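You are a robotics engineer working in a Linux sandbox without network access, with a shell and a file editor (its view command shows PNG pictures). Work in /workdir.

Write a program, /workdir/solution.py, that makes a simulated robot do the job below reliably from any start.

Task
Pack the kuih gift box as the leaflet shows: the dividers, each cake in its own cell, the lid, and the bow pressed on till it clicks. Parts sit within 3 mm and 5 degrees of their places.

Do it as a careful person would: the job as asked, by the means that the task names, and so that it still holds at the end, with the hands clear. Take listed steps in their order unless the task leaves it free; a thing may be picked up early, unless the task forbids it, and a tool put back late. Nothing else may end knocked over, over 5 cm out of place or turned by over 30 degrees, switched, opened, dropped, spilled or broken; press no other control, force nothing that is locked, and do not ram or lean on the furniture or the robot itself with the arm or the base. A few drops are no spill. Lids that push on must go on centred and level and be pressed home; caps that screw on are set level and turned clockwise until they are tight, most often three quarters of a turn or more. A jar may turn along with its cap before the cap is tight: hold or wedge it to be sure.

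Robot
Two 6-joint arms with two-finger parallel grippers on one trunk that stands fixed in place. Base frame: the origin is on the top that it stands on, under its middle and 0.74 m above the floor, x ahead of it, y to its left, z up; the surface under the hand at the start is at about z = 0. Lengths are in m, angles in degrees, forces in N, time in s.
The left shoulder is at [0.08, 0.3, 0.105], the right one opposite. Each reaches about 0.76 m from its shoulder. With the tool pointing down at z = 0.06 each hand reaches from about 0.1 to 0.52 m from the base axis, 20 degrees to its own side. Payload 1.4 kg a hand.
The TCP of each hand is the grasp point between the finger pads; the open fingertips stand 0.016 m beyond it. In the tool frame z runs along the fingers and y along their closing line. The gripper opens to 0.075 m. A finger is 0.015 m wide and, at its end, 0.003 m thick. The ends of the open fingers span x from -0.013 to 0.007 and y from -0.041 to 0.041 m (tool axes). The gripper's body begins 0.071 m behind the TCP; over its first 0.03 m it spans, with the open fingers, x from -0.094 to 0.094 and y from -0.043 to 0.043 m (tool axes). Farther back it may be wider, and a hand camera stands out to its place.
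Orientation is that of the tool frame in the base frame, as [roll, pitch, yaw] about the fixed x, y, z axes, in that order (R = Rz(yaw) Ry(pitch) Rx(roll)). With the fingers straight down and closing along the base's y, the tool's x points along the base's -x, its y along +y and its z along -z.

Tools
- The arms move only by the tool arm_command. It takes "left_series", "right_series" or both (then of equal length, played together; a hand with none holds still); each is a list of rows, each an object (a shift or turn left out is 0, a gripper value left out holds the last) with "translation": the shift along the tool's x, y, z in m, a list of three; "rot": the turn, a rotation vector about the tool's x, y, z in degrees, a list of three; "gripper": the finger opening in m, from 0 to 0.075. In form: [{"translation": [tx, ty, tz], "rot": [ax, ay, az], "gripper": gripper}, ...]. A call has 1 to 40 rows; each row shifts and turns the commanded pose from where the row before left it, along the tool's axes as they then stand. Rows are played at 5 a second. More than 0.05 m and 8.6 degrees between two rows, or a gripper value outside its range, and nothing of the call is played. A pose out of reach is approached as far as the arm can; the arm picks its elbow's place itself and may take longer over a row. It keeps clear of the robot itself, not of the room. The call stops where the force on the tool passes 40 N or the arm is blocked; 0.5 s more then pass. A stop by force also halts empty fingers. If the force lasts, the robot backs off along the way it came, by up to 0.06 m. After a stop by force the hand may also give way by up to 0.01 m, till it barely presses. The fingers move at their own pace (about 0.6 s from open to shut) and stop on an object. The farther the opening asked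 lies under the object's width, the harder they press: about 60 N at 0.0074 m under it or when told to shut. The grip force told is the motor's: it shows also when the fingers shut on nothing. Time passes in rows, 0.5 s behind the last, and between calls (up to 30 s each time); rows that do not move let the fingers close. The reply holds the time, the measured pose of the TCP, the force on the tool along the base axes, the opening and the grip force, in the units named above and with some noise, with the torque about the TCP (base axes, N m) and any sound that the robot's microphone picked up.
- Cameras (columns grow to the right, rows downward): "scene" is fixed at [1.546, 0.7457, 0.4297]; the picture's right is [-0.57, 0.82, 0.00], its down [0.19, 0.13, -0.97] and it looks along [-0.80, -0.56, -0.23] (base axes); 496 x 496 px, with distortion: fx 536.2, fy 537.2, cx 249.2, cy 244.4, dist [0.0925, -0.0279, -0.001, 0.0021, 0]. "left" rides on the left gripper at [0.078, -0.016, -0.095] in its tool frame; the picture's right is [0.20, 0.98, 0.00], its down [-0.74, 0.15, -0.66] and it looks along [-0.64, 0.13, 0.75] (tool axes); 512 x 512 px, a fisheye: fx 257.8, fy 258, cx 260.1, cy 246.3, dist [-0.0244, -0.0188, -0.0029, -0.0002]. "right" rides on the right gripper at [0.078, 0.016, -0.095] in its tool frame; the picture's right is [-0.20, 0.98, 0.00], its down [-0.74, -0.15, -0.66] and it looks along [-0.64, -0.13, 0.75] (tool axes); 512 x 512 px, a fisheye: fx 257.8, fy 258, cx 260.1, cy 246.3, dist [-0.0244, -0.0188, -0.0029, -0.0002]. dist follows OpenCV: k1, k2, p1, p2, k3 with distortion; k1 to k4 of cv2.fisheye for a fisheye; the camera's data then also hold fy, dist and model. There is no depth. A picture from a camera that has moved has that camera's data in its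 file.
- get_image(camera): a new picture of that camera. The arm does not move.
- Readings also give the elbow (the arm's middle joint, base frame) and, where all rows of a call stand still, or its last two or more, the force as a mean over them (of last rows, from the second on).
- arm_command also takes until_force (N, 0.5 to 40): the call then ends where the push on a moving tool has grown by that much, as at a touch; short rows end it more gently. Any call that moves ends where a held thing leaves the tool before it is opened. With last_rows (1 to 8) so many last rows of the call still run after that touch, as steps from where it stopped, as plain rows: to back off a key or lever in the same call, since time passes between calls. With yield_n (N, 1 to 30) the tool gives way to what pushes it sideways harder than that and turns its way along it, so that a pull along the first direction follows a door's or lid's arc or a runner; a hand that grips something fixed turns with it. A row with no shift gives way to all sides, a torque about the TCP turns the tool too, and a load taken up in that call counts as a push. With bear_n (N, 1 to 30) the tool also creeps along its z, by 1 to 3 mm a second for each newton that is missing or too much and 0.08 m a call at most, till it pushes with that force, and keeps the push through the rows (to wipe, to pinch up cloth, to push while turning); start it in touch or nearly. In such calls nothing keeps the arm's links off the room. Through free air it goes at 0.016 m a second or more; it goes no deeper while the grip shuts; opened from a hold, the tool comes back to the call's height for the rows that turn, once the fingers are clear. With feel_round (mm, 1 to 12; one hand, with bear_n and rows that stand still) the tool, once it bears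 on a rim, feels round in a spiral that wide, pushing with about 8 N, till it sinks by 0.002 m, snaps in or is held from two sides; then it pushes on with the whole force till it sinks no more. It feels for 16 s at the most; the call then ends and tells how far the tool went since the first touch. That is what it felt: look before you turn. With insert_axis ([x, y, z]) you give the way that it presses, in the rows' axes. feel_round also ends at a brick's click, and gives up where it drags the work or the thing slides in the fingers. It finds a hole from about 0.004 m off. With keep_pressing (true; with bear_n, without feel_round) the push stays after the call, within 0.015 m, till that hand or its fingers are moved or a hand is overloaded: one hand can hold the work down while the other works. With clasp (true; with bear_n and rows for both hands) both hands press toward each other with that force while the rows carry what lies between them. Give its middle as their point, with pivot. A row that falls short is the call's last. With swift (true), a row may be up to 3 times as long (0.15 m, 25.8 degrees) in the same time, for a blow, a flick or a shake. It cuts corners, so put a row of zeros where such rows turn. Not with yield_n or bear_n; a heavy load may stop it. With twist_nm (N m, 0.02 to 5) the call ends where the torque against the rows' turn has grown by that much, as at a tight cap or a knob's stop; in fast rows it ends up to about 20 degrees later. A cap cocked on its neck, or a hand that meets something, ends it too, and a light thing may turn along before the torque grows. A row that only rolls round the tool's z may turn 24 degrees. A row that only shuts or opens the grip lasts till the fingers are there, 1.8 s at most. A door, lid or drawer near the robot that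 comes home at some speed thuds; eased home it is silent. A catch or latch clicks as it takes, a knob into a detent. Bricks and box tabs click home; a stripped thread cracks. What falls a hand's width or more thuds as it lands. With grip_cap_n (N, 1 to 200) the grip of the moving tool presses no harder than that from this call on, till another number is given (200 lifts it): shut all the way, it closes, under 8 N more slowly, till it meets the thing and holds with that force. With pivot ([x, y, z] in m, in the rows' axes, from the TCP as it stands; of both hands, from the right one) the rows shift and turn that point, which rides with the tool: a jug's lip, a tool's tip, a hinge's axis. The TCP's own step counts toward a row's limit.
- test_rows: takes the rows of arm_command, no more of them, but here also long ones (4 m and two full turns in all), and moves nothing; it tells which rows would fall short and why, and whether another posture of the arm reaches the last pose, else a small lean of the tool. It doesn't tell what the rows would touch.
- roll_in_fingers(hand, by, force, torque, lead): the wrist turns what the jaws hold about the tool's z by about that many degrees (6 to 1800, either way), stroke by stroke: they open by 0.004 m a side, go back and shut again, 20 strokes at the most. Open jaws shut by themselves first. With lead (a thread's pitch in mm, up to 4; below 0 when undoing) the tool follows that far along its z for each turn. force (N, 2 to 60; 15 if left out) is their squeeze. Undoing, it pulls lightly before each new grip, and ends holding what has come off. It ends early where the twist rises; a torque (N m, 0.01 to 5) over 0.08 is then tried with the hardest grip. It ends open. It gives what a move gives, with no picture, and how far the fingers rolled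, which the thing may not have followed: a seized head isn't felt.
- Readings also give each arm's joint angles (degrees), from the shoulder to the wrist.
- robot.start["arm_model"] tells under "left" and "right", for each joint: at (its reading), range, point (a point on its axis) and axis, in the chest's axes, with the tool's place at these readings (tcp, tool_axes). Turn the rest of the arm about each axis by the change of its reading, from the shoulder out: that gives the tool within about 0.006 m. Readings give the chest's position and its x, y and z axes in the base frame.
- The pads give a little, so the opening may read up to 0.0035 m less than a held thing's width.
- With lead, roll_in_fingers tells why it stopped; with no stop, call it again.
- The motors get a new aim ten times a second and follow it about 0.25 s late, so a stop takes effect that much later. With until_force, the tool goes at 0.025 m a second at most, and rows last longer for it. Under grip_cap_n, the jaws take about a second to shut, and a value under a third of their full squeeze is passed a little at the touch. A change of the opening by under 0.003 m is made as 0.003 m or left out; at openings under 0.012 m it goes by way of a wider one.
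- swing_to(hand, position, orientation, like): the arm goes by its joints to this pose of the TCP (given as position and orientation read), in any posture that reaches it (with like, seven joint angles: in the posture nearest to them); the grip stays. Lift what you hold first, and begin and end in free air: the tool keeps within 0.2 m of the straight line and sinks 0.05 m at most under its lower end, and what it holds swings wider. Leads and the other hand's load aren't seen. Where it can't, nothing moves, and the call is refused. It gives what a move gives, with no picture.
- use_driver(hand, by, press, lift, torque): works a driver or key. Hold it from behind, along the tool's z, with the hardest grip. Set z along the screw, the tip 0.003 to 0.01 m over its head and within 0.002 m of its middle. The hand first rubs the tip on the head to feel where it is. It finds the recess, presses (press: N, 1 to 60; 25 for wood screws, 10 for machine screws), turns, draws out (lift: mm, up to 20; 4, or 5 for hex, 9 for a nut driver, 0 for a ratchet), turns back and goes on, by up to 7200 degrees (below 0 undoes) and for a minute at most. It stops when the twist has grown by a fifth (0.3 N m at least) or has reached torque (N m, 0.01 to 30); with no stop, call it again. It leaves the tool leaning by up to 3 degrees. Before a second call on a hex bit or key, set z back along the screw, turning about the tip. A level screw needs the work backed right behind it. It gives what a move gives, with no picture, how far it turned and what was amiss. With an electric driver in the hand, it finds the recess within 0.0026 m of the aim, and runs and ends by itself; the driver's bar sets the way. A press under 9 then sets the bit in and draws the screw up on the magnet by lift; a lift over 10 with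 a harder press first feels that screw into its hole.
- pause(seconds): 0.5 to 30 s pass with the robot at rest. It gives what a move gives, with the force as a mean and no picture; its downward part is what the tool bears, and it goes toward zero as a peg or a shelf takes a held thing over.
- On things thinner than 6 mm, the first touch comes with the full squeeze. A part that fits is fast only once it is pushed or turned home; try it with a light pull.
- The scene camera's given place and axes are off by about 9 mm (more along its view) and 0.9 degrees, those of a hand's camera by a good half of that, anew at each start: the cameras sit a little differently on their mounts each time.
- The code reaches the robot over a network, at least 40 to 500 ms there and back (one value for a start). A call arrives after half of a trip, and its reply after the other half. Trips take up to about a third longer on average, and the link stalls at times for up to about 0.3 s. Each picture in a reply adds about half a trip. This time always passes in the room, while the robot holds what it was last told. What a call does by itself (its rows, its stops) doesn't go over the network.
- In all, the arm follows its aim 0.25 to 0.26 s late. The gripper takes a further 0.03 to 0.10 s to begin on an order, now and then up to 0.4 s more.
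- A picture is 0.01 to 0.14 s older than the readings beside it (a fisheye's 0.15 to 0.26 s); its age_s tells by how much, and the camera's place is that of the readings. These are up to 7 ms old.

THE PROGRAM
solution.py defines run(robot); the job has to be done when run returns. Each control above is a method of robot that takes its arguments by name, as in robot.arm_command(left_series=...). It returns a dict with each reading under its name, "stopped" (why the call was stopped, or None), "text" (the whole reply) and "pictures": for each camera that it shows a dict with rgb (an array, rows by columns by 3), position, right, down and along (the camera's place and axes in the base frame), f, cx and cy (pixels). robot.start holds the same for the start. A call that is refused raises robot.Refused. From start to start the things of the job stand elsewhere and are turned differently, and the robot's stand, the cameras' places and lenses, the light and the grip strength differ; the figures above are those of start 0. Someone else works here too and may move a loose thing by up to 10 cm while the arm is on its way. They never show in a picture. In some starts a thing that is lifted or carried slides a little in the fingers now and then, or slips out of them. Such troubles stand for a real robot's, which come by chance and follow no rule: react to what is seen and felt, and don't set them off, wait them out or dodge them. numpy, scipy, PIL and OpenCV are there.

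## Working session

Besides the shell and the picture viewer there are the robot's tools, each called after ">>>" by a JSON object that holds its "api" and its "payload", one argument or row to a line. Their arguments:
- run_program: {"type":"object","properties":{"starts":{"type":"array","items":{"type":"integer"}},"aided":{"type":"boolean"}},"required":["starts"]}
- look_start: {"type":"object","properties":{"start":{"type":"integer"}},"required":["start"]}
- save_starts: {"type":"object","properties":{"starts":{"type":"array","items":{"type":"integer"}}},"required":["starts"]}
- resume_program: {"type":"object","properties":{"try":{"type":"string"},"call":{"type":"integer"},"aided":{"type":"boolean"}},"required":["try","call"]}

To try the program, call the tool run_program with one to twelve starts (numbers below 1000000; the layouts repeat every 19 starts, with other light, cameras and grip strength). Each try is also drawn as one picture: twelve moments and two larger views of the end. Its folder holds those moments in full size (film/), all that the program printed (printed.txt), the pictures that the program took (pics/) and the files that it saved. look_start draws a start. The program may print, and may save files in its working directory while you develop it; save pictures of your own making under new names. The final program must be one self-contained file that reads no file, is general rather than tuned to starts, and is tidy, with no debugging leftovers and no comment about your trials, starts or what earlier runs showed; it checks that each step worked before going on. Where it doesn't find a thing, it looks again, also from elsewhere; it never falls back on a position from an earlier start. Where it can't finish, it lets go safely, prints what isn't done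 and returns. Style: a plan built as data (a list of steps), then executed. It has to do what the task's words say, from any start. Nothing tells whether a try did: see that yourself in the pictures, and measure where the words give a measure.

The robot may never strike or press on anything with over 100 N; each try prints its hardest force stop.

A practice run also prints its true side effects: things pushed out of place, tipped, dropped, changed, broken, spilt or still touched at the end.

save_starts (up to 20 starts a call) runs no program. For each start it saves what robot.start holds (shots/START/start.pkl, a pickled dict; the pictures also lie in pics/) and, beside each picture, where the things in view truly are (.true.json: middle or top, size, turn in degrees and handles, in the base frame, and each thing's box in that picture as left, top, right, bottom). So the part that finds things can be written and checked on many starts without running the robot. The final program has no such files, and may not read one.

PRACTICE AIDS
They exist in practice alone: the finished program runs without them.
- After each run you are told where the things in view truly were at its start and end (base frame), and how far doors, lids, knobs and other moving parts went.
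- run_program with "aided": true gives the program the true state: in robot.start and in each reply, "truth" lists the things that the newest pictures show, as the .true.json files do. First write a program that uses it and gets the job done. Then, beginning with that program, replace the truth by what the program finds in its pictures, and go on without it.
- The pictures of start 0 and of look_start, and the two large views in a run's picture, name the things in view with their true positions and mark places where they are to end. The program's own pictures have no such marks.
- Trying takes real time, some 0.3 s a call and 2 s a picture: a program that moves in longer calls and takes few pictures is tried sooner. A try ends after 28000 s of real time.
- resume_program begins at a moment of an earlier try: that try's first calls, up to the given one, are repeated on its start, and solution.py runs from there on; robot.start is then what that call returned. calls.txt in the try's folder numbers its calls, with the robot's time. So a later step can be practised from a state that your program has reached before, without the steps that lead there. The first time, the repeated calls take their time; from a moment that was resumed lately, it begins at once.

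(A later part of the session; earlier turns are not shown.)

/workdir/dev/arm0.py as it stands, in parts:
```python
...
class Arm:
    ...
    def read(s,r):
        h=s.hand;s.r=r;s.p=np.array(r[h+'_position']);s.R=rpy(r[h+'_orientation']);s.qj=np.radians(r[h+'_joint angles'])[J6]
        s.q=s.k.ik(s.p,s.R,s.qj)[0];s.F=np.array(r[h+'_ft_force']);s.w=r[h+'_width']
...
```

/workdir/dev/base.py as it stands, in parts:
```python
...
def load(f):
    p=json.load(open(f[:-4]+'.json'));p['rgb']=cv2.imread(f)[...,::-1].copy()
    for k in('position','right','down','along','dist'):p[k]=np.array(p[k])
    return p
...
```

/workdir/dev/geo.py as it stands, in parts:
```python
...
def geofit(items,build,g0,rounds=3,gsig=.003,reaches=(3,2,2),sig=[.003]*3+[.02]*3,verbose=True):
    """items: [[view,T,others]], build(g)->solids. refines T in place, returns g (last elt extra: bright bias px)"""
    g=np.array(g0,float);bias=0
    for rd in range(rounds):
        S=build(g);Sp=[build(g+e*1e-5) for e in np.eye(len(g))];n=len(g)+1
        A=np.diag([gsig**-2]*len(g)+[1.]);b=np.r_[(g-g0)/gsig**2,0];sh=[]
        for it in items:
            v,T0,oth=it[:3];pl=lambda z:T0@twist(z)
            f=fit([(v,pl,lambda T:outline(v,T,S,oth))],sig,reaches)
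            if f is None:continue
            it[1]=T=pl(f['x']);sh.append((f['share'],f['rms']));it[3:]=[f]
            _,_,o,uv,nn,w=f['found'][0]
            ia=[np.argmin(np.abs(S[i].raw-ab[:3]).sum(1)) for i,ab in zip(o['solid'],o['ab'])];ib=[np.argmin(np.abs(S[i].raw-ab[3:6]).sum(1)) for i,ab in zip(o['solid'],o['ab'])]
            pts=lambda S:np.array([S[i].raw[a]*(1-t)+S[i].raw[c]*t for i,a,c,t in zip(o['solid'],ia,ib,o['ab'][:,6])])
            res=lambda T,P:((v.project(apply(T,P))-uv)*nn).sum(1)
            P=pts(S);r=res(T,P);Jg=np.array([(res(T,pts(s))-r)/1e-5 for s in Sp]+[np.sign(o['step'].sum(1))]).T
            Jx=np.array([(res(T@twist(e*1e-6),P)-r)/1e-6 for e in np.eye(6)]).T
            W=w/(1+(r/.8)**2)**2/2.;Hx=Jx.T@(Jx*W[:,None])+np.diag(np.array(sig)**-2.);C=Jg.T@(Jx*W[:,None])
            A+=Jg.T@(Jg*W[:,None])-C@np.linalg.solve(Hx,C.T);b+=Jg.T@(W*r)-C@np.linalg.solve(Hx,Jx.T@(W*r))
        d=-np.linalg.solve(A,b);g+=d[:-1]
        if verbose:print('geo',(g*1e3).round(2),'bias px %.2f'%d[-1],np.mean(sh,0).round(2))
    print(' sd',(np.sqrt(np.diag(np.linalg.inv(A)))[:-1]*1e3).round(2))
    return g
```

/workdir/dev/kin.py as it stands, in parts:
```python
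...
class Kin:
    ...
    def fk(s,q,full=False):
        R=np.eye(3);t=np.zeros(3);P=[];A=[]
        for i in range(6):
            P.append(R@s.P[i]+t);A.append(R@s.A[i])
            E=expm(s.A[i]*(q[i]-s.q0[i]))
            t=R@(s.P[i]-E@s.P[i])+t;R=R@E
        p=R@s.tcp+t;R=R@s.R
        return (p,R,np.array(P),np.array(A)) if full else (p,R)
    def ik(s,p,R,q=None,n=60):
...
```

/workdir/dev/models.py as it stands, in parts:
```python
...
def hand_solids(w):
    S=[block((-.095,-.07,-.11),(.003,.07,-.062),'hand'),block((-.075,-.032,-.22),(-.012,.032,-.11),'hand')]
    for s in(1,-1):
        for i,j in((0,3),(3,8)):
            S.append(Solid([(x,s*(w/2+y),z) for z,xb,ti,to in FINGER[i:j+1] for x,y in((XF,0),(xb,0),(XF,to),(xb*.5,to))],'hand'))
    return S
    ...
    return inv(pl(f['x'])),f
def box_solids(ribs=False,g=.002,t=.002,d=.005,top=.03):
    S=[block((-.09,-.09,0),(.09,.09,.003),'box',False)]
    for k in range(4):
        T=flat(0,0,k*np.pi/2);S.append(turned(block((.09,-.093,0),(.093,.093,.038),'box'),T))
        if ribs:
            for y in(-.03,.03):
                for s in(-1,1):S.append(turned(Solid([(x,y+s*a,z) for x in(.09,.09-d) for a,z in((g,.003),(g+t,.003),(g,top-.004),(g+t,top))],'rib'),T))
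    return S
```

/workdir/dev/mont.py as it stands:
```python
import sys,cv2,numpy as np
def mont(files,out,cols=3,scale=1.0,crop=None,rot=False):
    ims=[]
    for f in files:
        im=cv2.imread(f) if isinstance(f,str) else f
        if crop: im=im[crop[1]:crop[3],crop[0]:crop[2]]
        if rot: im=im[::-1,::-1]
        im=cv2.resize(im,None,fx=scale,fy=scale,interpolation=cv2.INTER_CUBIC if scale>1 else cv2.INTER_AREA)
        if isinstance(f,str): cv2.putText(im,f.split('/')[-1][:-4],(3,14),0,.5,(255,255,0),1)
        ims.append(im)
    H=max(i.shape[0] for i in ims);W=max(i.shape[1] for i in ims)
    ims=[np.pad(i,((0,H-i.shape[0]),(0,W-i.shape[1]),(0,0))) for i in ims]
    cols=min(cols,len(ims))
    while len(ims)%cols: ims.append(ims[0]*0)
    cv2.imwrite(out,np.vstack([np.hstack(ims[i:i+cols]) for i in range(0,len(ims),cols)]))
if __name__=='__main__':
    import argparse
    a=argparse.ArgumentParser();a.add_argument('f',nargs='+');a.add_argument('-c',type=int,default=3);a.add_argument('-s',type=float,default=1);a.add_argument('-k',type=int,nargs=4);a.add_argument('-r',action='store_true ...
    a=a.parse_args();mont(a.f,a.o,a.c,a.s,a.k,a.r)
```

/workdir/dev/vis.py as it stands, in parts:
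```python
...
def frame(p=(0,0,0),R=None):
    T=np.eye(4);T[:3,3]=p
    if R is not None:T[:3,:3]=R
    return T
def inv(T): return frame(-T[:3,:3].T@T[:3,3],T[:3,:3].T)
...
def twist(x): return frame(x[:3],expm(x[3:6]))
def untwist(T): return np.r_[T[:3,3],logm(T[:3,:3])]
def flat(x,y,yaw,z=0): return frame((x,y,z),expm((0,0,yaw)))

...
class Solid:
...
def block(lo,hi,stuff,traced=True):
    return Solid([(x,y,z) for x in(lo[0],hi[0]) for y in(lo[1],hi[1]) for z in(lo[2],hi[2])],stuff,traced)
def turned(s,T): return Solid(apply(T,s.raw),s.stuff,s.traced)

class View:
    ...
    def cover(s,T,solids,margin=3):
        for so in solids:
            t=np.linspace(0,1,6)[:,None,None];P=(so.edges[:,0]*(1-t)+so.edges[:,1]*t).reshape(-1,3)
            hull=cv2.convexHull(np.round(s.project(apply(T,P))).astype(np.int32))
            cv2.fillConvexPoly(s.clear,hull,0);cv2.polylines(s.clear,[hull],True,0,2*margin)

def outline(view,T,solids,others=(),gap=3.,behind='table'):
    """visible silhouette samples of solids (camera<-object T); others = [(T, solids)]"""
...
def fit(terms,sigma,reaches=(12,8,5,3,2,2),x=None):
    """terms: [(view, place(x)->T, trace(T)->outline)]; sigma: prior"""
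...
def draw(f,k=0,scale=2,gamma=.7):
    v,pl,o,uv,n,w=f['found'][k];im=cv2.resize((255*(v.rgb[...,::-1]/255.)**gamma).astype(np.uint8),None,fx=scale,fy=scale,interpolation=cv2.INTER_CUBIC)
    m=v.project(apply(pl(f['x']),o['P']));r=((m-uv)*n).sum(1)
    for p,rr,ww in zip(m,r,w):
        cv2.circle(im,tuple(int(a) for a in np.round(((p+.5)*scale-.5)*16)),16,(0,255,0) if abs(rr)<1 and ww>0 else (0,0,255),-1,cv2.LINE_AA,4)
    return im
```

```bash
cd /workdir; cat > dev/box2.py <<'E'
import sys,pickle; sys.path.insert(0,'/workdir/dev')
from models import *
from geo import geofit
from mont import mont
np.set_printoptions(precision=2,suppress=True,linewidth=200)
def build(g):
    H,z0,X,fl,xr,gap,out,top,cc=g;xi=.09;yp=.0305;ch=top-.005;S=[block((-xi,-xi,0),(xi,xi,fl),'box',False)]
    for k in range(4):
        T=flat(0,0,k*np.pi/2);S.append(turned(Solid([(x,s*y,z) for s in(1,-1) for z in(z0,H) for x,y in((xi,xi),(X,X-cc),(X-cc/2,X-cc/2))],'box'),T))
        for y in(-yp,yp):
            for s in(-1,1):S.append(turned(Solid([(x,y+s*a,z) for x in(xi,xr) for a,z in((gap,fl),(out,fl),(gap,ch),(out,top),(out-.0006,top))],'rib'),T))
    return S
ims=[]
for run in('007_start0','007_start14','007_start8'):
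    O=[o for o in pickle.load(open('dev/box1.pkl','rb')) if o['share']>.75 and o['run']==run and np.linalg.norm(o['Tcb'][:3,3])<.3][:22];items=[]
    for o in O:
        v=View(o['pic']);v.cover(inv(o['Mt']),hand_solids(.075));items.append([v,o['Tcb'],()])
    print(run,len(items));geofit(items,build,np.array([38,0,93,4,85.3,1.9,5.2,30,1])*1e-3,5,sig=[.01]*3+[.1]*3,gsig=.001)
    items.sort(key=lambda i:np.linalg.norm(i[1][:3,3]));ims.append(draw(items[1][3],0,3,.6)[:900,200:1400])
mont(ims[:2],'dev/v.png',1,1)
E
python3 dev/box2.py
```

```text
007_start0 19
geo [37.43  0.61 92.96  4.48 85.36  1.91  5.09 29.63  1.26] bias px 0.02 [0.77 0.35]
geo [36.95  1.03 92.89  4.89 85.36  2.    4.98 29.28  1.47] bias px 0.08 [0.81 0.36]
geo [36.62  1.46 92.78  5.07 85.3   2.12  4.89 29.    1.66] bias px 0.13 [0.83 0.34]
geo [36.49  1.66 92.71  5.07 85.26  2.22  4.83 28.88  1.73] bias px 0.16 [0.83 0.33]
geo [36.47  1.74 92.64  5.06 85.23  2.29  4.8  28.82  1.73] bias px 0.16 [0.84 0.33]
 sd [0.53 0.57 0.22 0.54 0.21 0.18 0.13 0.54 0.27]
007_start14 16
geo [37.32  0.89 92.91  4.22 85.2   1.95  5.16 29.73  0.99] bias px 0.04 [0.77 0.37]
geo [36.78  1.3  92.82  4.61 85.16  1.99  5.11 29.44  1.05] bias px 0.08 [0.78 0.36]
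geo [36.37  1.74 92.77  4.83 85.13  2.06  5.05 29.19  1.21] bias px 0.12 [0.8  0.37]
geo [36.14  1.98 92.73  4.94 85.11  2.14  4.99 29.03  1.28] bias px 0.15 [0.82 0.37]
geo [36.04  2.1  92.71  4.97 85.11  2.24  4.95 28.96  1.35] bias px 0.17 [0.82 0.37]
 sd [0.53 0.61 0.2  0.54 0.2  0.16 0.12 0.54 0.34]
007_start8 18
geo [37.2   1.18 92.8   4.43 85.3   1.94  5.07 29.44  1.59] bias px 0.06 [0.8  0.34]
geo [36.66  1.78 92.67  4.75 85.27  2.01  4.99 29.    1.86] bias px 0.10 [0.87 0.35]
geo [36.49  1.94 92.59  4.87 85.25  2.07  4.93 28.8   1.91] bias px 0.13 [0.9  0.33]
geo [36.47  1.98 92.51  4.92 85.23  2.13  4.88 28.7   1.88] bias px 0.14 [0.91 0.33]
geo [36.49  1.99 92.47  4.93 85.22  2.18  4.85 28.65  1.84] bias px 0.15 [0.91 0.34]
 sd [0.52 0.58 0.17 0.53 0.17 0.13 0.1  0.53 0.3 ]
```

View /workdir/dev/v.png

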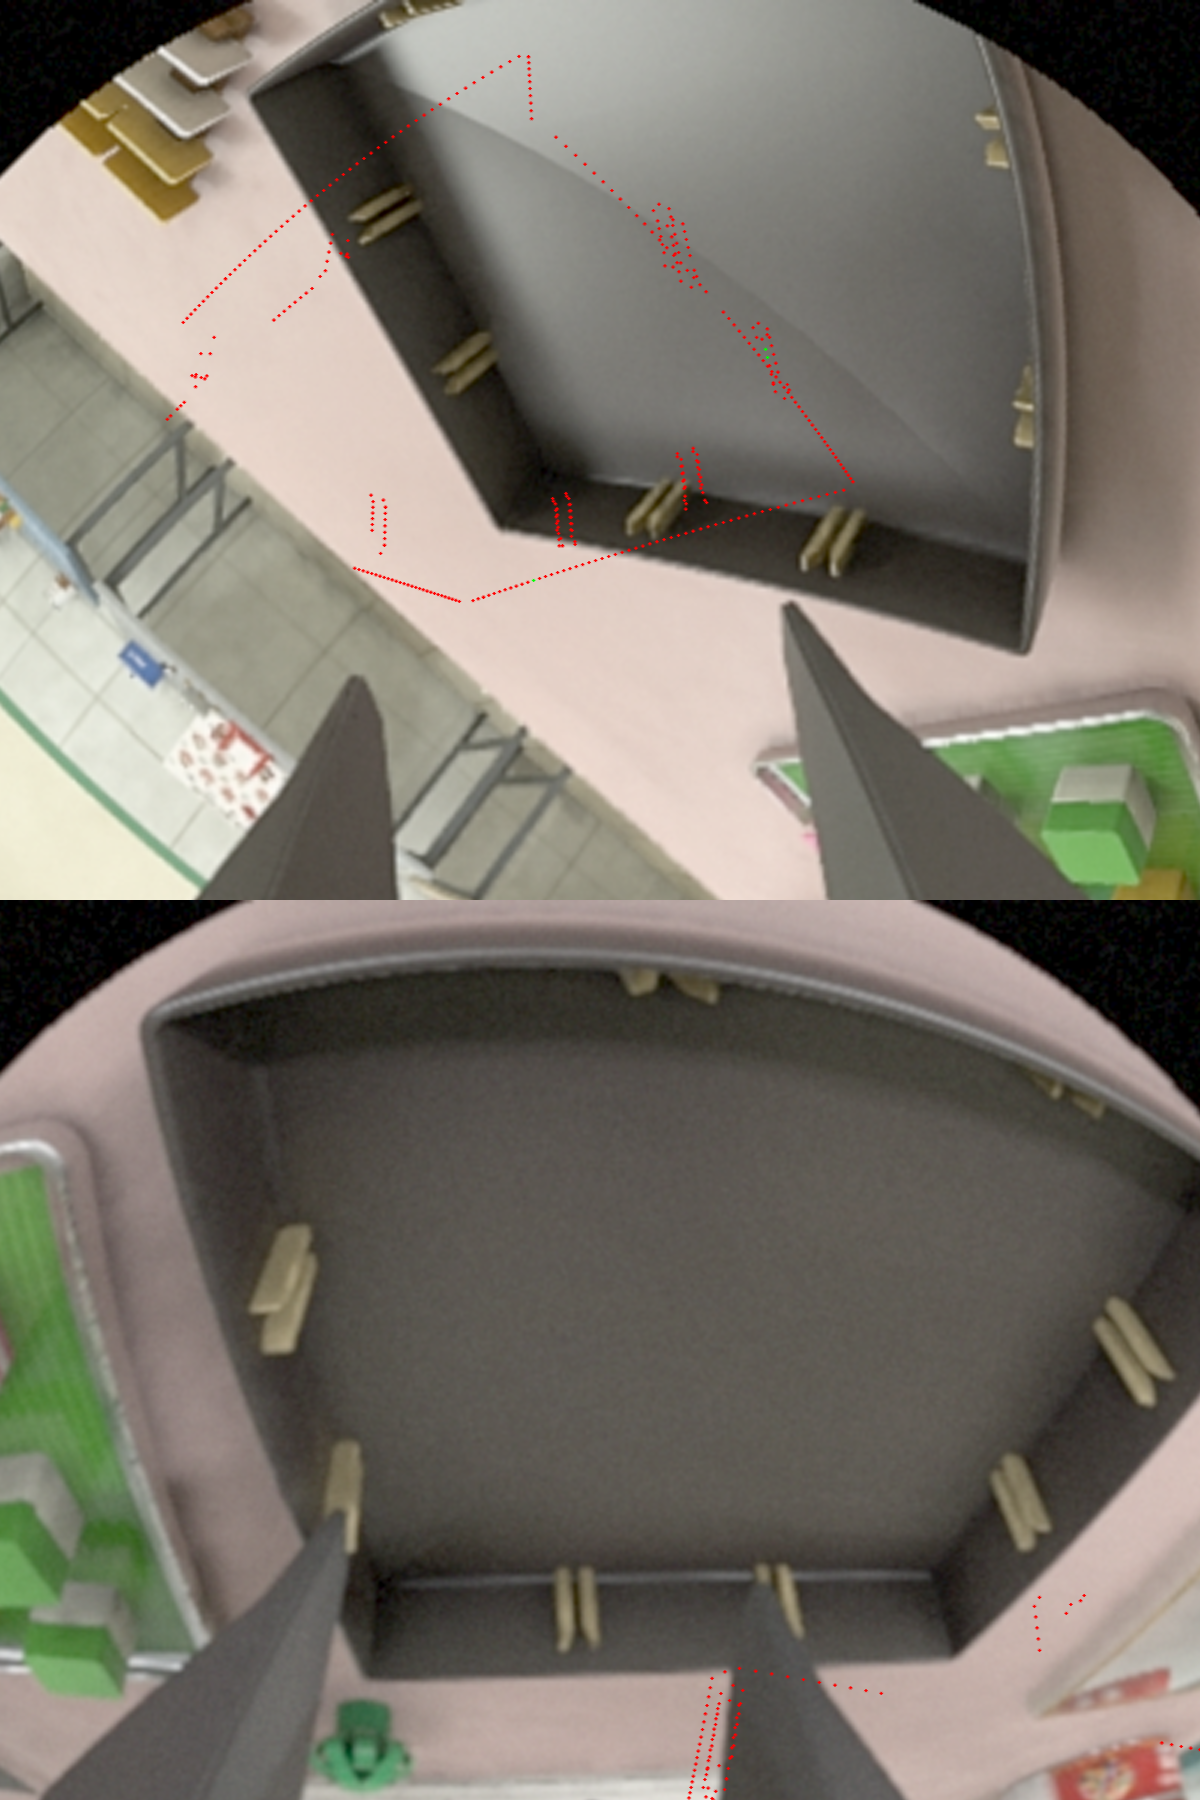

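```bash
cd /workdir; sed -i 's/pl=lambda z:T0@twist(z)/pl=lambda z,T0=T0:T0@twist(z)/' dev/geo.py; python3 - <<'E'
s=open('dev/models.py').read()
s=s[:s.index('def box_solids')]+'''def box_solids():
    H,z0,X,fl,xr,gap,out,top,cc=np.array([37.5,3,92.6,6,85.2,2.1,4.95,29.8,1.7])*1e-3;xi=.09;yp=.0305;ch=top-.005;S=[block((-xi,-xi,0),(xi,xi,fl),'box',False)]
    for k in range(4):
        T=flat(0,0,k*np.pi/2);S.append(turned(Solid([(x,s*y,z) for s in(1,-1) for z in(z0,H) for x,y in((xi,xi),(X,X-cc),(X-cc/2,X-cc/2))],'box'),T))
        for y in(-yp,yp):
            for s in(-1,1):S.append(turned(Solid([(x,y+s*a,z) for x in(xi,xr) for a,z in((gap,fl),(out,fl),(gap,ch),(out,top),(out-.0006,top))],'rib'),T))
    return S
'''
open('dev/models.py','w').write(s)
E
cat > dev/arm1.py <<'E'
import sys,pickle; sys.path.insert(0,'/workdir/dev')
from models import *
from kin import Kin
np.set_printoptions(precision=2,suppress=True,linewidth=200)
O=pickle.load(open('dev/box1.pkl','rb'));B=box_solids();st=pickle.load(open('shots/0/start.pkl','rb'))
for o in O:
    v=View(o['pic']);v.cover(inv(o['Mt']),hand_solids(.075));pl=lambda z:inv(o['Tr']@twist(z)@o['Mt'])@o['Tb']
    f=fit([(v,pl,lambda T:outline(v,T,B))],[.02]*3+[.1]*3,(4,3,3,2,2),o['z']);o['z']=f['x'];o['H']=f['H'];o['share']=f['share'];del o['pic']
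pickle.dump(O,open('dev/box2.pkl','wb'))
for run,h in(('007_start0','left'),('007_start8','left')):
  k=Kin(st,h);prev=None;print(run)
  for o in O:
    if (o['run'],o['h'])!=(run,h):continue
    T=o['Tr']@twist(o['z']);q,e=k.ik(T[:3,3],T[:3,:3],o['q']);d=np.sign(o['q']-prev) if prev is not None else 0*q;prev=o['q']
    J=np.array([untwist(inv(frame(*k.fk(q)))@frame(*k.fk(q+e*1e-6)))/1e-6 for e in np.eye(6)]).T
    sd=np.sqrt(np.diag(np.linalg.inv(J.T@o['H']@J+np.eye(6))))
    if o['share']>.7 and sd.max()<.04:print(np.degrees(o['q']).round().astype(int),np.degrees(q-o['q']),''.join('-0+'[int(x)+1] for x in d),np.degrees(sd).round(1))
E
python3 dev/arm1.py
```

```text
007_start0
[ 39  39  65  54  76 -51] [ 0.53 -3.39  5.71 -4.77  0.88 -0.74] 000000 [0.2 0.3 0.7 0.6 0.4 0.3]
[22 13 75 61 67 29] [ 1.1  -3.43  3.62 -2.8   0.63 -0.71] --++-+ [1.  1.1 2.  1.5 1.4 0.8]
[  28   13   87   61   72 -104] [ 0.08 -2.71  2.69 -2.77  0.64 -1.  ] +++++- [0.5 0.8 1.6 1.5 0.7 0.6]
[27 27 60 76 66 16] [ 1.05 -3.97  5.26 -3.95  0.62 -0.7 ] -+-+-+ [0.8 1.  1.9 1.5 1.1 0.9]
[ 47  38  58  72 101 -27] [ 1.   -3.42  5.37 -4.11  0.63 -0.28] ++--+- [0.3 0.6 1.  0.8 0.6 0.5]
[ 29  12  72  62  86 -21] [ 0.81 -3.49  4.06 -3.06  0.44 -0.89] --+--+ [0.9 1.  1.8 1.4 1.2 0.6]
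[ 41  52  39  70 110   0] [ 1.14 -5.32  9.72 -6.42  0.74 -0.33] ++-+++ [0.2 0.5 1.  0.7 0.6 0.3]
[24  6 94 41 82 48] [ 1.19 -2.93  2.82 -2.37  0.44 -0.76] --+--+ [0.8 0.7 1.2 1.  1.2 0.5]
[ 49  39  55  67 110 -15] [ 1.19 -3.56  5.97 -4.34  0.86 -0.22] +-+-++ [0.3 0.6 1.  0.8 0.6 0.4]
[ 43  49  32  88  89 -42] [ 0.76 -6.68 11.95 -7.86  0.77 -0.56] ++-+-+ [0.4 1.2 2.2 1.4 0.6 0.4]
[ 43  49  32  88  89 -43] [ 0.82 -6.55 11.79 -7.77  0.8  -0.55] -+---- [0.4 1.2 2.2 1.4 0.6 0.4]
[ 46  18  83  64 104  27] [ 0.41 -3.74  6.92 -7.05  0.39 -1.21] +-+-++ [0.8 0.8 1.1 1.2 1.2 1.3]
[ 44  32  64  76 108  57] [ 1.9  -2.8   4.25 -3.47  0.71  0.61] +--+-+ [0.5 0.7 1.5 1.3 0.8 0.8]
[ 38  38  61  69  79 -53] [ 0.78 -3.22  5.16 -4.36  0.75 -0.79] -+---- [0.3 0.5 0.9 0.8 0.5 0.3]
[ 44  28  81  69  92 -84] [ 0.66 -2.25  3.13 -3.47  0.63 -0.48] +-+++- [0.3 0.5 1.1 1.1 0.4 0.4]
[ 52  18  96  52 113 -42] [ 1.16 -2.28  2.4  -1.87  0.71 -0.06] +-+-++ [0.4 0.6 0.9 0.9 0.6 0.7]
[ 52  18  96  53 113 -41] [ 1.17 -2.39  2.57 -2.01  0.8   0.05] ++-+++ [0.4 0.6 0.9 0.9 0.6 0.7]
[ 52  18  96  53 113 -41] [ 1.18 -2.4   2.59 -2.03  0.8   0.04] +--++- [0.4 0.6 0.9 0.9 0.6 0.7]
[ 51  21  93  54 114 -63] [ 1.16 -2.22  2.38 -2.18  0.69 -0.19] -+-++- [0.4 0.6 1.  1.1 0.7 0.6]
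[ 48  18  74  76  96 -13] [ 1.65 -3.01  3.65 -2.97  0.75 -0.08] ---+-+ [0.7 0.9 1.5 1.2 0.8 0.8]
[ 50  16  84  61 119 -12] [ 1.87 -2.79  3.28 -2.23  0.87  0.37] --+-+- [0.5 0.7 1.  1.  0.8 0.8]
[ 46   9 100  51 104 -96] [ 1.14 -2.22  1.87 -2.09  0.84 -0.5 ] --+--- [0.5 0.7 1.5 1.5 0.8 0.5]
[41 23 66 81 87 -8] [ 1.41 -3.14  3.89 -3.12  0.81 -0.11] -+-+-+ [0.8 1.  1.9 1.5 1.  1. ]
007_start8
[ -6 -29 139  49  74 -55] [-2.88 -2.97  1.76 -0.45 -3.13 -0.32] 000000 [0.5 0.4 0.4 0.4 0.4 0.5]
[-1  9 89 80 91 27] [-0.   -1.59  0.75 -0.43 -1.43  2.57] ++-+++ [0.7 0.8 0.8 0.5 0.7 0.7]
[  2 -29 131  65 100 -31] [-0.62 -3.81  1.68 -0.32 -1.86  1.52] --+-+- [1.1 0.7 0.8 0.6 0.8 1.2]
[-13  -9 102  79  81  24] [-0.06 -2.13  0.39  0.03 -1.47  2.4 ] -+-+-+ [1.3 1.4 1.5 0.9 1.1 1.3]
[  2 -13 125  50 111   3] [-0.44 -3.74  2.78 -1.22 -1.75  1.51] +-+-+- [0.2 0.5 0.6 0.5 0.3 0.3]
[-29   2 106  64  72 -21] [-2.42 -2.37  2.19 -1.28 -2.98 -0.14] -+-+-- [0.3 0.7 0.6 0.5 0.4 0.4]
[-10 -23 113  66  82 -41] [-3.74 -3.01  1.85 -0.71 -4.05 -0.98] +-+++- [0.8 1.  0.9 0.6 0.8 0.7]
[-5  2 86 83 91 38] [ 0.06 -0.83 -0.33  0.25 -1.42  2.72] ++-+++ [1.  1.1 1.2 0.7 1.  1. ]
[ -5 -15 104  70  86 -78] [-3.25 -3.48  2.26 -1.36 -3.77 -0.38] --+--- [1.1 0.9 0.8 0.5 1.1 0.9]
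[ 26 -29 132  70 122   4] [ 0.71 -3.15  1.43  0.55 -1.46  3.03] +-+-++ [1.1 0.7 0.8 0.7 0.8 1.4]
[ -9   9  87  87  88 -51] [-2.05 -3.3   2.91 -2.41 -2.52  0.28] -+-+-- [0.8 0.9 0.9 0.6 0.7 0.9]
[ 31 -19 111  82 106  80] [ 2.19 -0.57 -0.04  0.63 -1.13  4.8 ] +-+-++ [0.7 1.2 0.9 0.5 0.6 0.8]
[ -3   7 103  77  91  13] [ 0.2  -3.31  2.7  -1.89 -1.15  2.61] -+---- [0.4 0.7 0.8 0.6 0.4 0.6]
[-18 -25 104  80  92 -15] [-1.56 -3.04  0.82 -0.02 -2.3   0.7 ] --+++- [1.6 1.4 1.3 0.8 1.2 1.5]
[-12 -25 108  79  81  15] [ 1.08 -3.37  1.31 -0.46 -0.23  3.54] +++--+ [1.4 1.4 1.4 0.8 1.1 1.4]
[ -5 -27 118  62  87  38] [ 1.06 -1.98  0.1   0.54 -0.44  3.4 ] +-+--- [1.3 1.1 1.  0.5 1.2 1.1]
[ 18 -24 114  82 108  82] [ 1.77 -0.52 -0.35  0.85 -1.35  4.43] ++-+++ [0.9 1.3 0.9 0.5 0.7 1.1]
[  4  15  91  88  92 -37] [-1.18 -2.81  2.72 -2.6  -1.95  1.03] -+-+-- [0.5 0.8 0.9 0.7 0.4 0.6]
[-20   0  93  84  83 -26] [-3.14 -2.46  1.96 -1.18 -3.33 -1.12] --+--+ [0.6 1.3 1.3 0.9 0.6 0.7]
[-25 -22 111  73  84  43] [-0.13 -0.51 -1.16  0.98 -1.37  2.57] --+-++ [1.4 1.2 1.1 0.6 1.2 1.3]
[ 31 -14  99  87 112  18] [ 1.51 -2.12  1.43 -0.03 -0.92  3.88] ++-++- [0.9 1.3 1.4 0.8 0.7 1. ]
[-21 -15 117  60  58 -57] [-2.84 -2.14  1.75 -0.64 -3.32 -0.49] --+--- [0.5 0.7 0.5 0.5 0.5 0.6]
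[-21 -23 122  71  71 -98] [-4.09 -1.16  0.6  -0.17 -3.78 -1.74] --+++- [0.6 0.7 0.5 0.4 0.5 0.8]
[ 32 -12 103  83 102  28] [ 1.47 -2.38  1.67 -0.52 -0.89  3.62] ++-+++ [0.7 1.3 1.3 0.7 0.6 0.7]
[ 4 32 79 80 95  3] [-0.5  -2.51  3.33 -2.8  -1.55  1.78] -+---- [0.2 0.5 0.5 0.4 0.3 0.3]
[  8   4 104  70 102  -3] [-0.09 -2.72  2.51 -1.52 -1.33  2.37] +-+-+- [0.3 0.7 0.7 0.5 0.3 0.4]
[ 16   5  97  77 104  80] [ 0.64 -0.19 -0.29  0.2  -1.55  3.37] ++-+++ [0.6 0.8 0.7 0.5 0.7 0.7]
```

```bash
cd /workdir; ls; ls dev runs; wc -l dev/*.py
```

```text
dev
pics
runs
shots
solution.py
start0
dev:
__pycache__
arm0.py
arm1.py
base.py
box1.pkl
box1.py
box2.pkl
box2.py
fing1.py
fing2.py
fing3.py
fing4.py
geo.py
kin.py
lay.png
layouts.py
layouts2.py
m0.png
m12.png
m18.png
m6.png
models.py
mont.py
rect.py
v.png
vis.py
z.png

runs:
002_start1
003_start0
004_start0
005_start0
006_start0
007_start0
007_start14
007_start8
   37 dev/arm0.py
   17 dev/arm1.py
   37 dev/base.py
   25 dev/box1.py
   20 dev/box2.py
   17 dev/fing1.py
   30 dev/fing2.py
   64 dev/fing3.py
   36 dev/fing4.py
   24 dev/geo.py
   40 dev/kin.py
    8 dev/layouts.py
   23 dev/layouts2.py
   31 dev/models.py
   19 dev/mont.py
   11 dev/rect.py
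  121 dev/vis.py
  560 total
```

```bash
cd /workdir; cat dev/kin.py dev/arm0.py dev/base.py
```

```text
import numpy as np
from scipy.spatial.transform import Rotation as Rot
def rpy(o): return Rot.from_euler('xyz',o,degrees=True).as_matrix()
def to_rpy(R): return Rot.from_matrix(R).as_euler('xyz',degrees=True)
def expm(w):
    t=np.linalg.norm(w)
    if t<1e-12: return np.eye(3)
    k=np.asarray(w)/t; K=np.array([[0,-k[2],k[1]],[k[2],0,-k[0]],[-k[1],k[0],0]])
    return np.eye(3)+np.sin(t)*K+(1-np.cos(t))*K@K
def logm(R): return Rot.from_matrix(R).as_rotvec()
J6=[0,1,3,4,5,6]
class Kin:
    def __init__(s,start,hand):
        m=start['arm_model'][hand]; c=np.array([0,0,0.105])
        s.q0=np.radians(m['at'])[J6]; s.rng=np.radians(m['range'])[J6]
        s.P=np.array(m['point'])[J6]+c; s.A=np.array(m['axis'])[J6]; s.A/=np.linalg.norm(s.A,axis=1)[:,None]
        s.tcp=np.array(m['tcp'])+c; s.R=Rot.from_matrix(np.array(m['tool_axes']).T).as_matrix()
    def fk(s,q,full=False):
        R=np.eye(3);t=np.zeros(3);P=[];A=[]
        for i in range(6):
            P.append(R@s.P[i]+t);A.append(R@s.A[i])
            E=expm(s.A[i]*(q[i]-s.q0[i]))
            t=R@(s.P[i]-E@s.P[i])+t;R=R@E
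        p=R@s.tcp+t;R=R@s.R
        return (p,R,np.array(P),np.array(A)) if full else (p,R)
    def ik(s,p,R,q=None,n=60):
        q=(s.q0 if q is None else q).copy()
        for _ in range(n):
            pp,RR,P,A=s.fk(q,True)
            e=np.r_[p-pp,0.2*logm(R@RR.T)]
            if np.abs(e).max()<1e-5:break
            J=np.r_[np.cross(A,pp-P).T,0.2*A.T]
            dq=np.linalg.solve(J.T@J+1e-5*np.eye(6),J.T@e)
            dq*=min(1,0.4/max(np.abs(dq).max(),1e-9))
            q=np.clip(q+dq,s.rng[:,0],s.rng[:,1])
        return q,np.linalg.norm(e)
def toolR(head,tilt=0,roll=0):
    "fingers down, leaning out by tilt toward heading; roll about tool z"
    D=np.diag([-1.,1,-1])
    return expm([0,0,np.radians(head)])@expm([0,-np.radians(tilt),0])@D@expm([0,0,np.radians(roll)])
from kin import *
class Arm:
    def __init__(s,robot,hand):
        s.robot=robot;s.hand=hand;s.k=Kin(robot.start,hand);s.read(robot.start);s.cp,s.cR=s.p.copy(),s.R.copy();s.qc=s.q.copy();s.log=[]
    def read(s,r):
        h=s.hand;s.r=r;s.p=np.array(r[h+'_position']);s.R=rpy(r[h+'_orientation']);s.qj=np.radians(r[h+'_joint angles'])[J6]
        s.q=s.k.ik(s.p,s.R,s.qj)[0];s.F=np.array(r[h+'_ft_force']);s.w=r[h+'_width']
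    def swing(s,q):
        p,R=s.k.fk(q)
        r=s.robot.swing_to(hand=s.hand,position=p.tolist(),orientation=to_rpy(R).tolist());s.cp,s.cR,s.qc=p,R,q.copy();s.read(r);return r
    def play(s,poses,grip=None,**kw):
        rows=[]
        for p,R in poses:
            row={'translation':(s.cR.T@(p-s.cp)).tolist(),'rot':np.degrees(logm(s.cR.T@R)).tolist()}
            if grip is not None:row['gripper']=grip
            rows.append(row);s.cp,s.cR=p,R
        for i in range(0,len(rows),40):
            r=s.robot.arm_command(**{s.hand+'_series':rows[i:i+40]},**kw);s.read(r)
            if r['stopped']:print('STOP',r['stopped']);break
        s.qc=s.k.ik(s.cp,s.cR,s.qc)[0]
        return r
    def goq(s,q,step=.03,hold=0,**kw):
        n=1
        while True:
            P=[s.k.fk(s.qc+(q-s.qc)*t) for t in np.linspace(0,1,n+1)]
            if all(np.linalg.norm(a[0]-b[0])<step and np.linalg.norm(logm(a[1].T@b[1]))<np.radians(step*200) for a,b in zip(P,P[1:])):break
            n+=1
        return s.play(P[1:]+[P[-1]]*hold,**kw)
    def line(s,p,R=None,step=.02,hold=0,**kw):
        R=s.cR if R is None else R;w=logm(R@s.cR.T);p=np.array(p,float)
        n=int(max(np.linalg.norm(p-s.cp)/step,np.degrees(np.linalg.norm(w))/min(step*200,8)))+1
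        P=[(s.cp+(p-s.cp)*t,expm(w*t)@s.cR) for t in np.linspace(0,1,n+1)[1:]]
        return s.play(P+[P[-1]]*hold,**kw)
    def ik(s,p,R):
        q,e=s.k.ik(np.array(p,float),R,s.qc)
        if e>1e-4:print('IK fail',p,e)
        return q
import numpy as np, cv2, json, pickle
from scipy.spatial.transform import Rotation as Rot
def rpy(o): return Rot.from_euler('xyz',o,degrees=True).as_matrix()
def to_rpy(R): return Rot.from_matrix(R).as_euler('xyz',degrees=True)
def camR(p): return np.array([p['right'],p['down'],p['along']]).T
def rays(p,uv):
    uv=np.asarray(uv,float).reshape(-1,1,2)
    K=np.array([[p['f'],0,p['cx']],[0,p['fy'],p['cy']],[0,0,1]])
    if p['model']=='fisheye':
        x=(uv[:,0]-[p['cx'],p['cy']])/[p['f'],p['fy']]; rd=np.linalg.norm(x,axis=1); t=rd.copy(); k=p['dist']
        for _ in range(20): t=rd/(1+k[0]*t**2+k[1]*t**4+k[2]*t**6+k[3]*t**8)
        return np.c_[x/np.maximum(rd,1e-9)[:,None]*np.sin(t)[:,None],np.cos(t)]
    x=cv2.undistortPoints(uv,K,np.array(p['dist']))[:,0]
    d=np.c_[x,np.ones(len(x))]; return d/np.linalg.norm(d,axis=1)[:,None]
def onplane(p,uv,z=0):
    d=rays(p,uv)@camR(p).T; o=np.array(p['position'])
    return o+d*((z-o[2])/d[:,2])[:,None]
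def project(p,X):
    c=(np.asarray(X,float)-p['position'])@camR(p)
    k=p['dist']
    if p['model']=='fisheye':
        r=np.hypot(c[...,0],c[...,1]);t=np.arctan2(r,c[...,2]);s=t*(1+k[0]*t**2+k[1]*t**4+k[2]*t**6+k[3]*t**8)/np.maximum(r,1e-9)
        x,y=c[...,0]*s,c[...,1]*s
    else:
        a,b=c[...,0]/c[...,2],c[...,1]/c[...,2];r2=a*a+b*b;s=1+k[0]*r2+k[1]*r2**2
        x=a*s+2*k[2]*a*b+k[3]*(r2+2*a*a);y=b*s+k[2]*(r2+2*b*b)+2*k[3]*a*b
    return np.stack([x*p['f']+p['cx'],y*p['fy']+p['cy']],-1)
def load(f):
    p=json.load(open(f[:-4]+'.json'));p['rgb']=cv2.imread(f)[...,::-1].copy()
    for k in('position','right','down','along','dist'):p[k]=np.array(p[k])
    return p
def pinhole(p,uv,fov=40,n=700,up=(0,0,1)):
    d=camR(p)@rays(p,[uv])[0];r=np.cross(d,up);r/=np.linalg.norm(r);dn=np.cross(d,r)
    g=np.linspace(-1,1,n)*np.tan(np.radians(fov/2))
    X=p['position']+d+g[None,:,None]*r+g[:,None,None]*dn
    m=project(p,X).astype(np.float32)
    return cv2.remap(p['rgb'][...,::-1],m[...,0],m[...,1],cv2.INTER_CUBIC)
```

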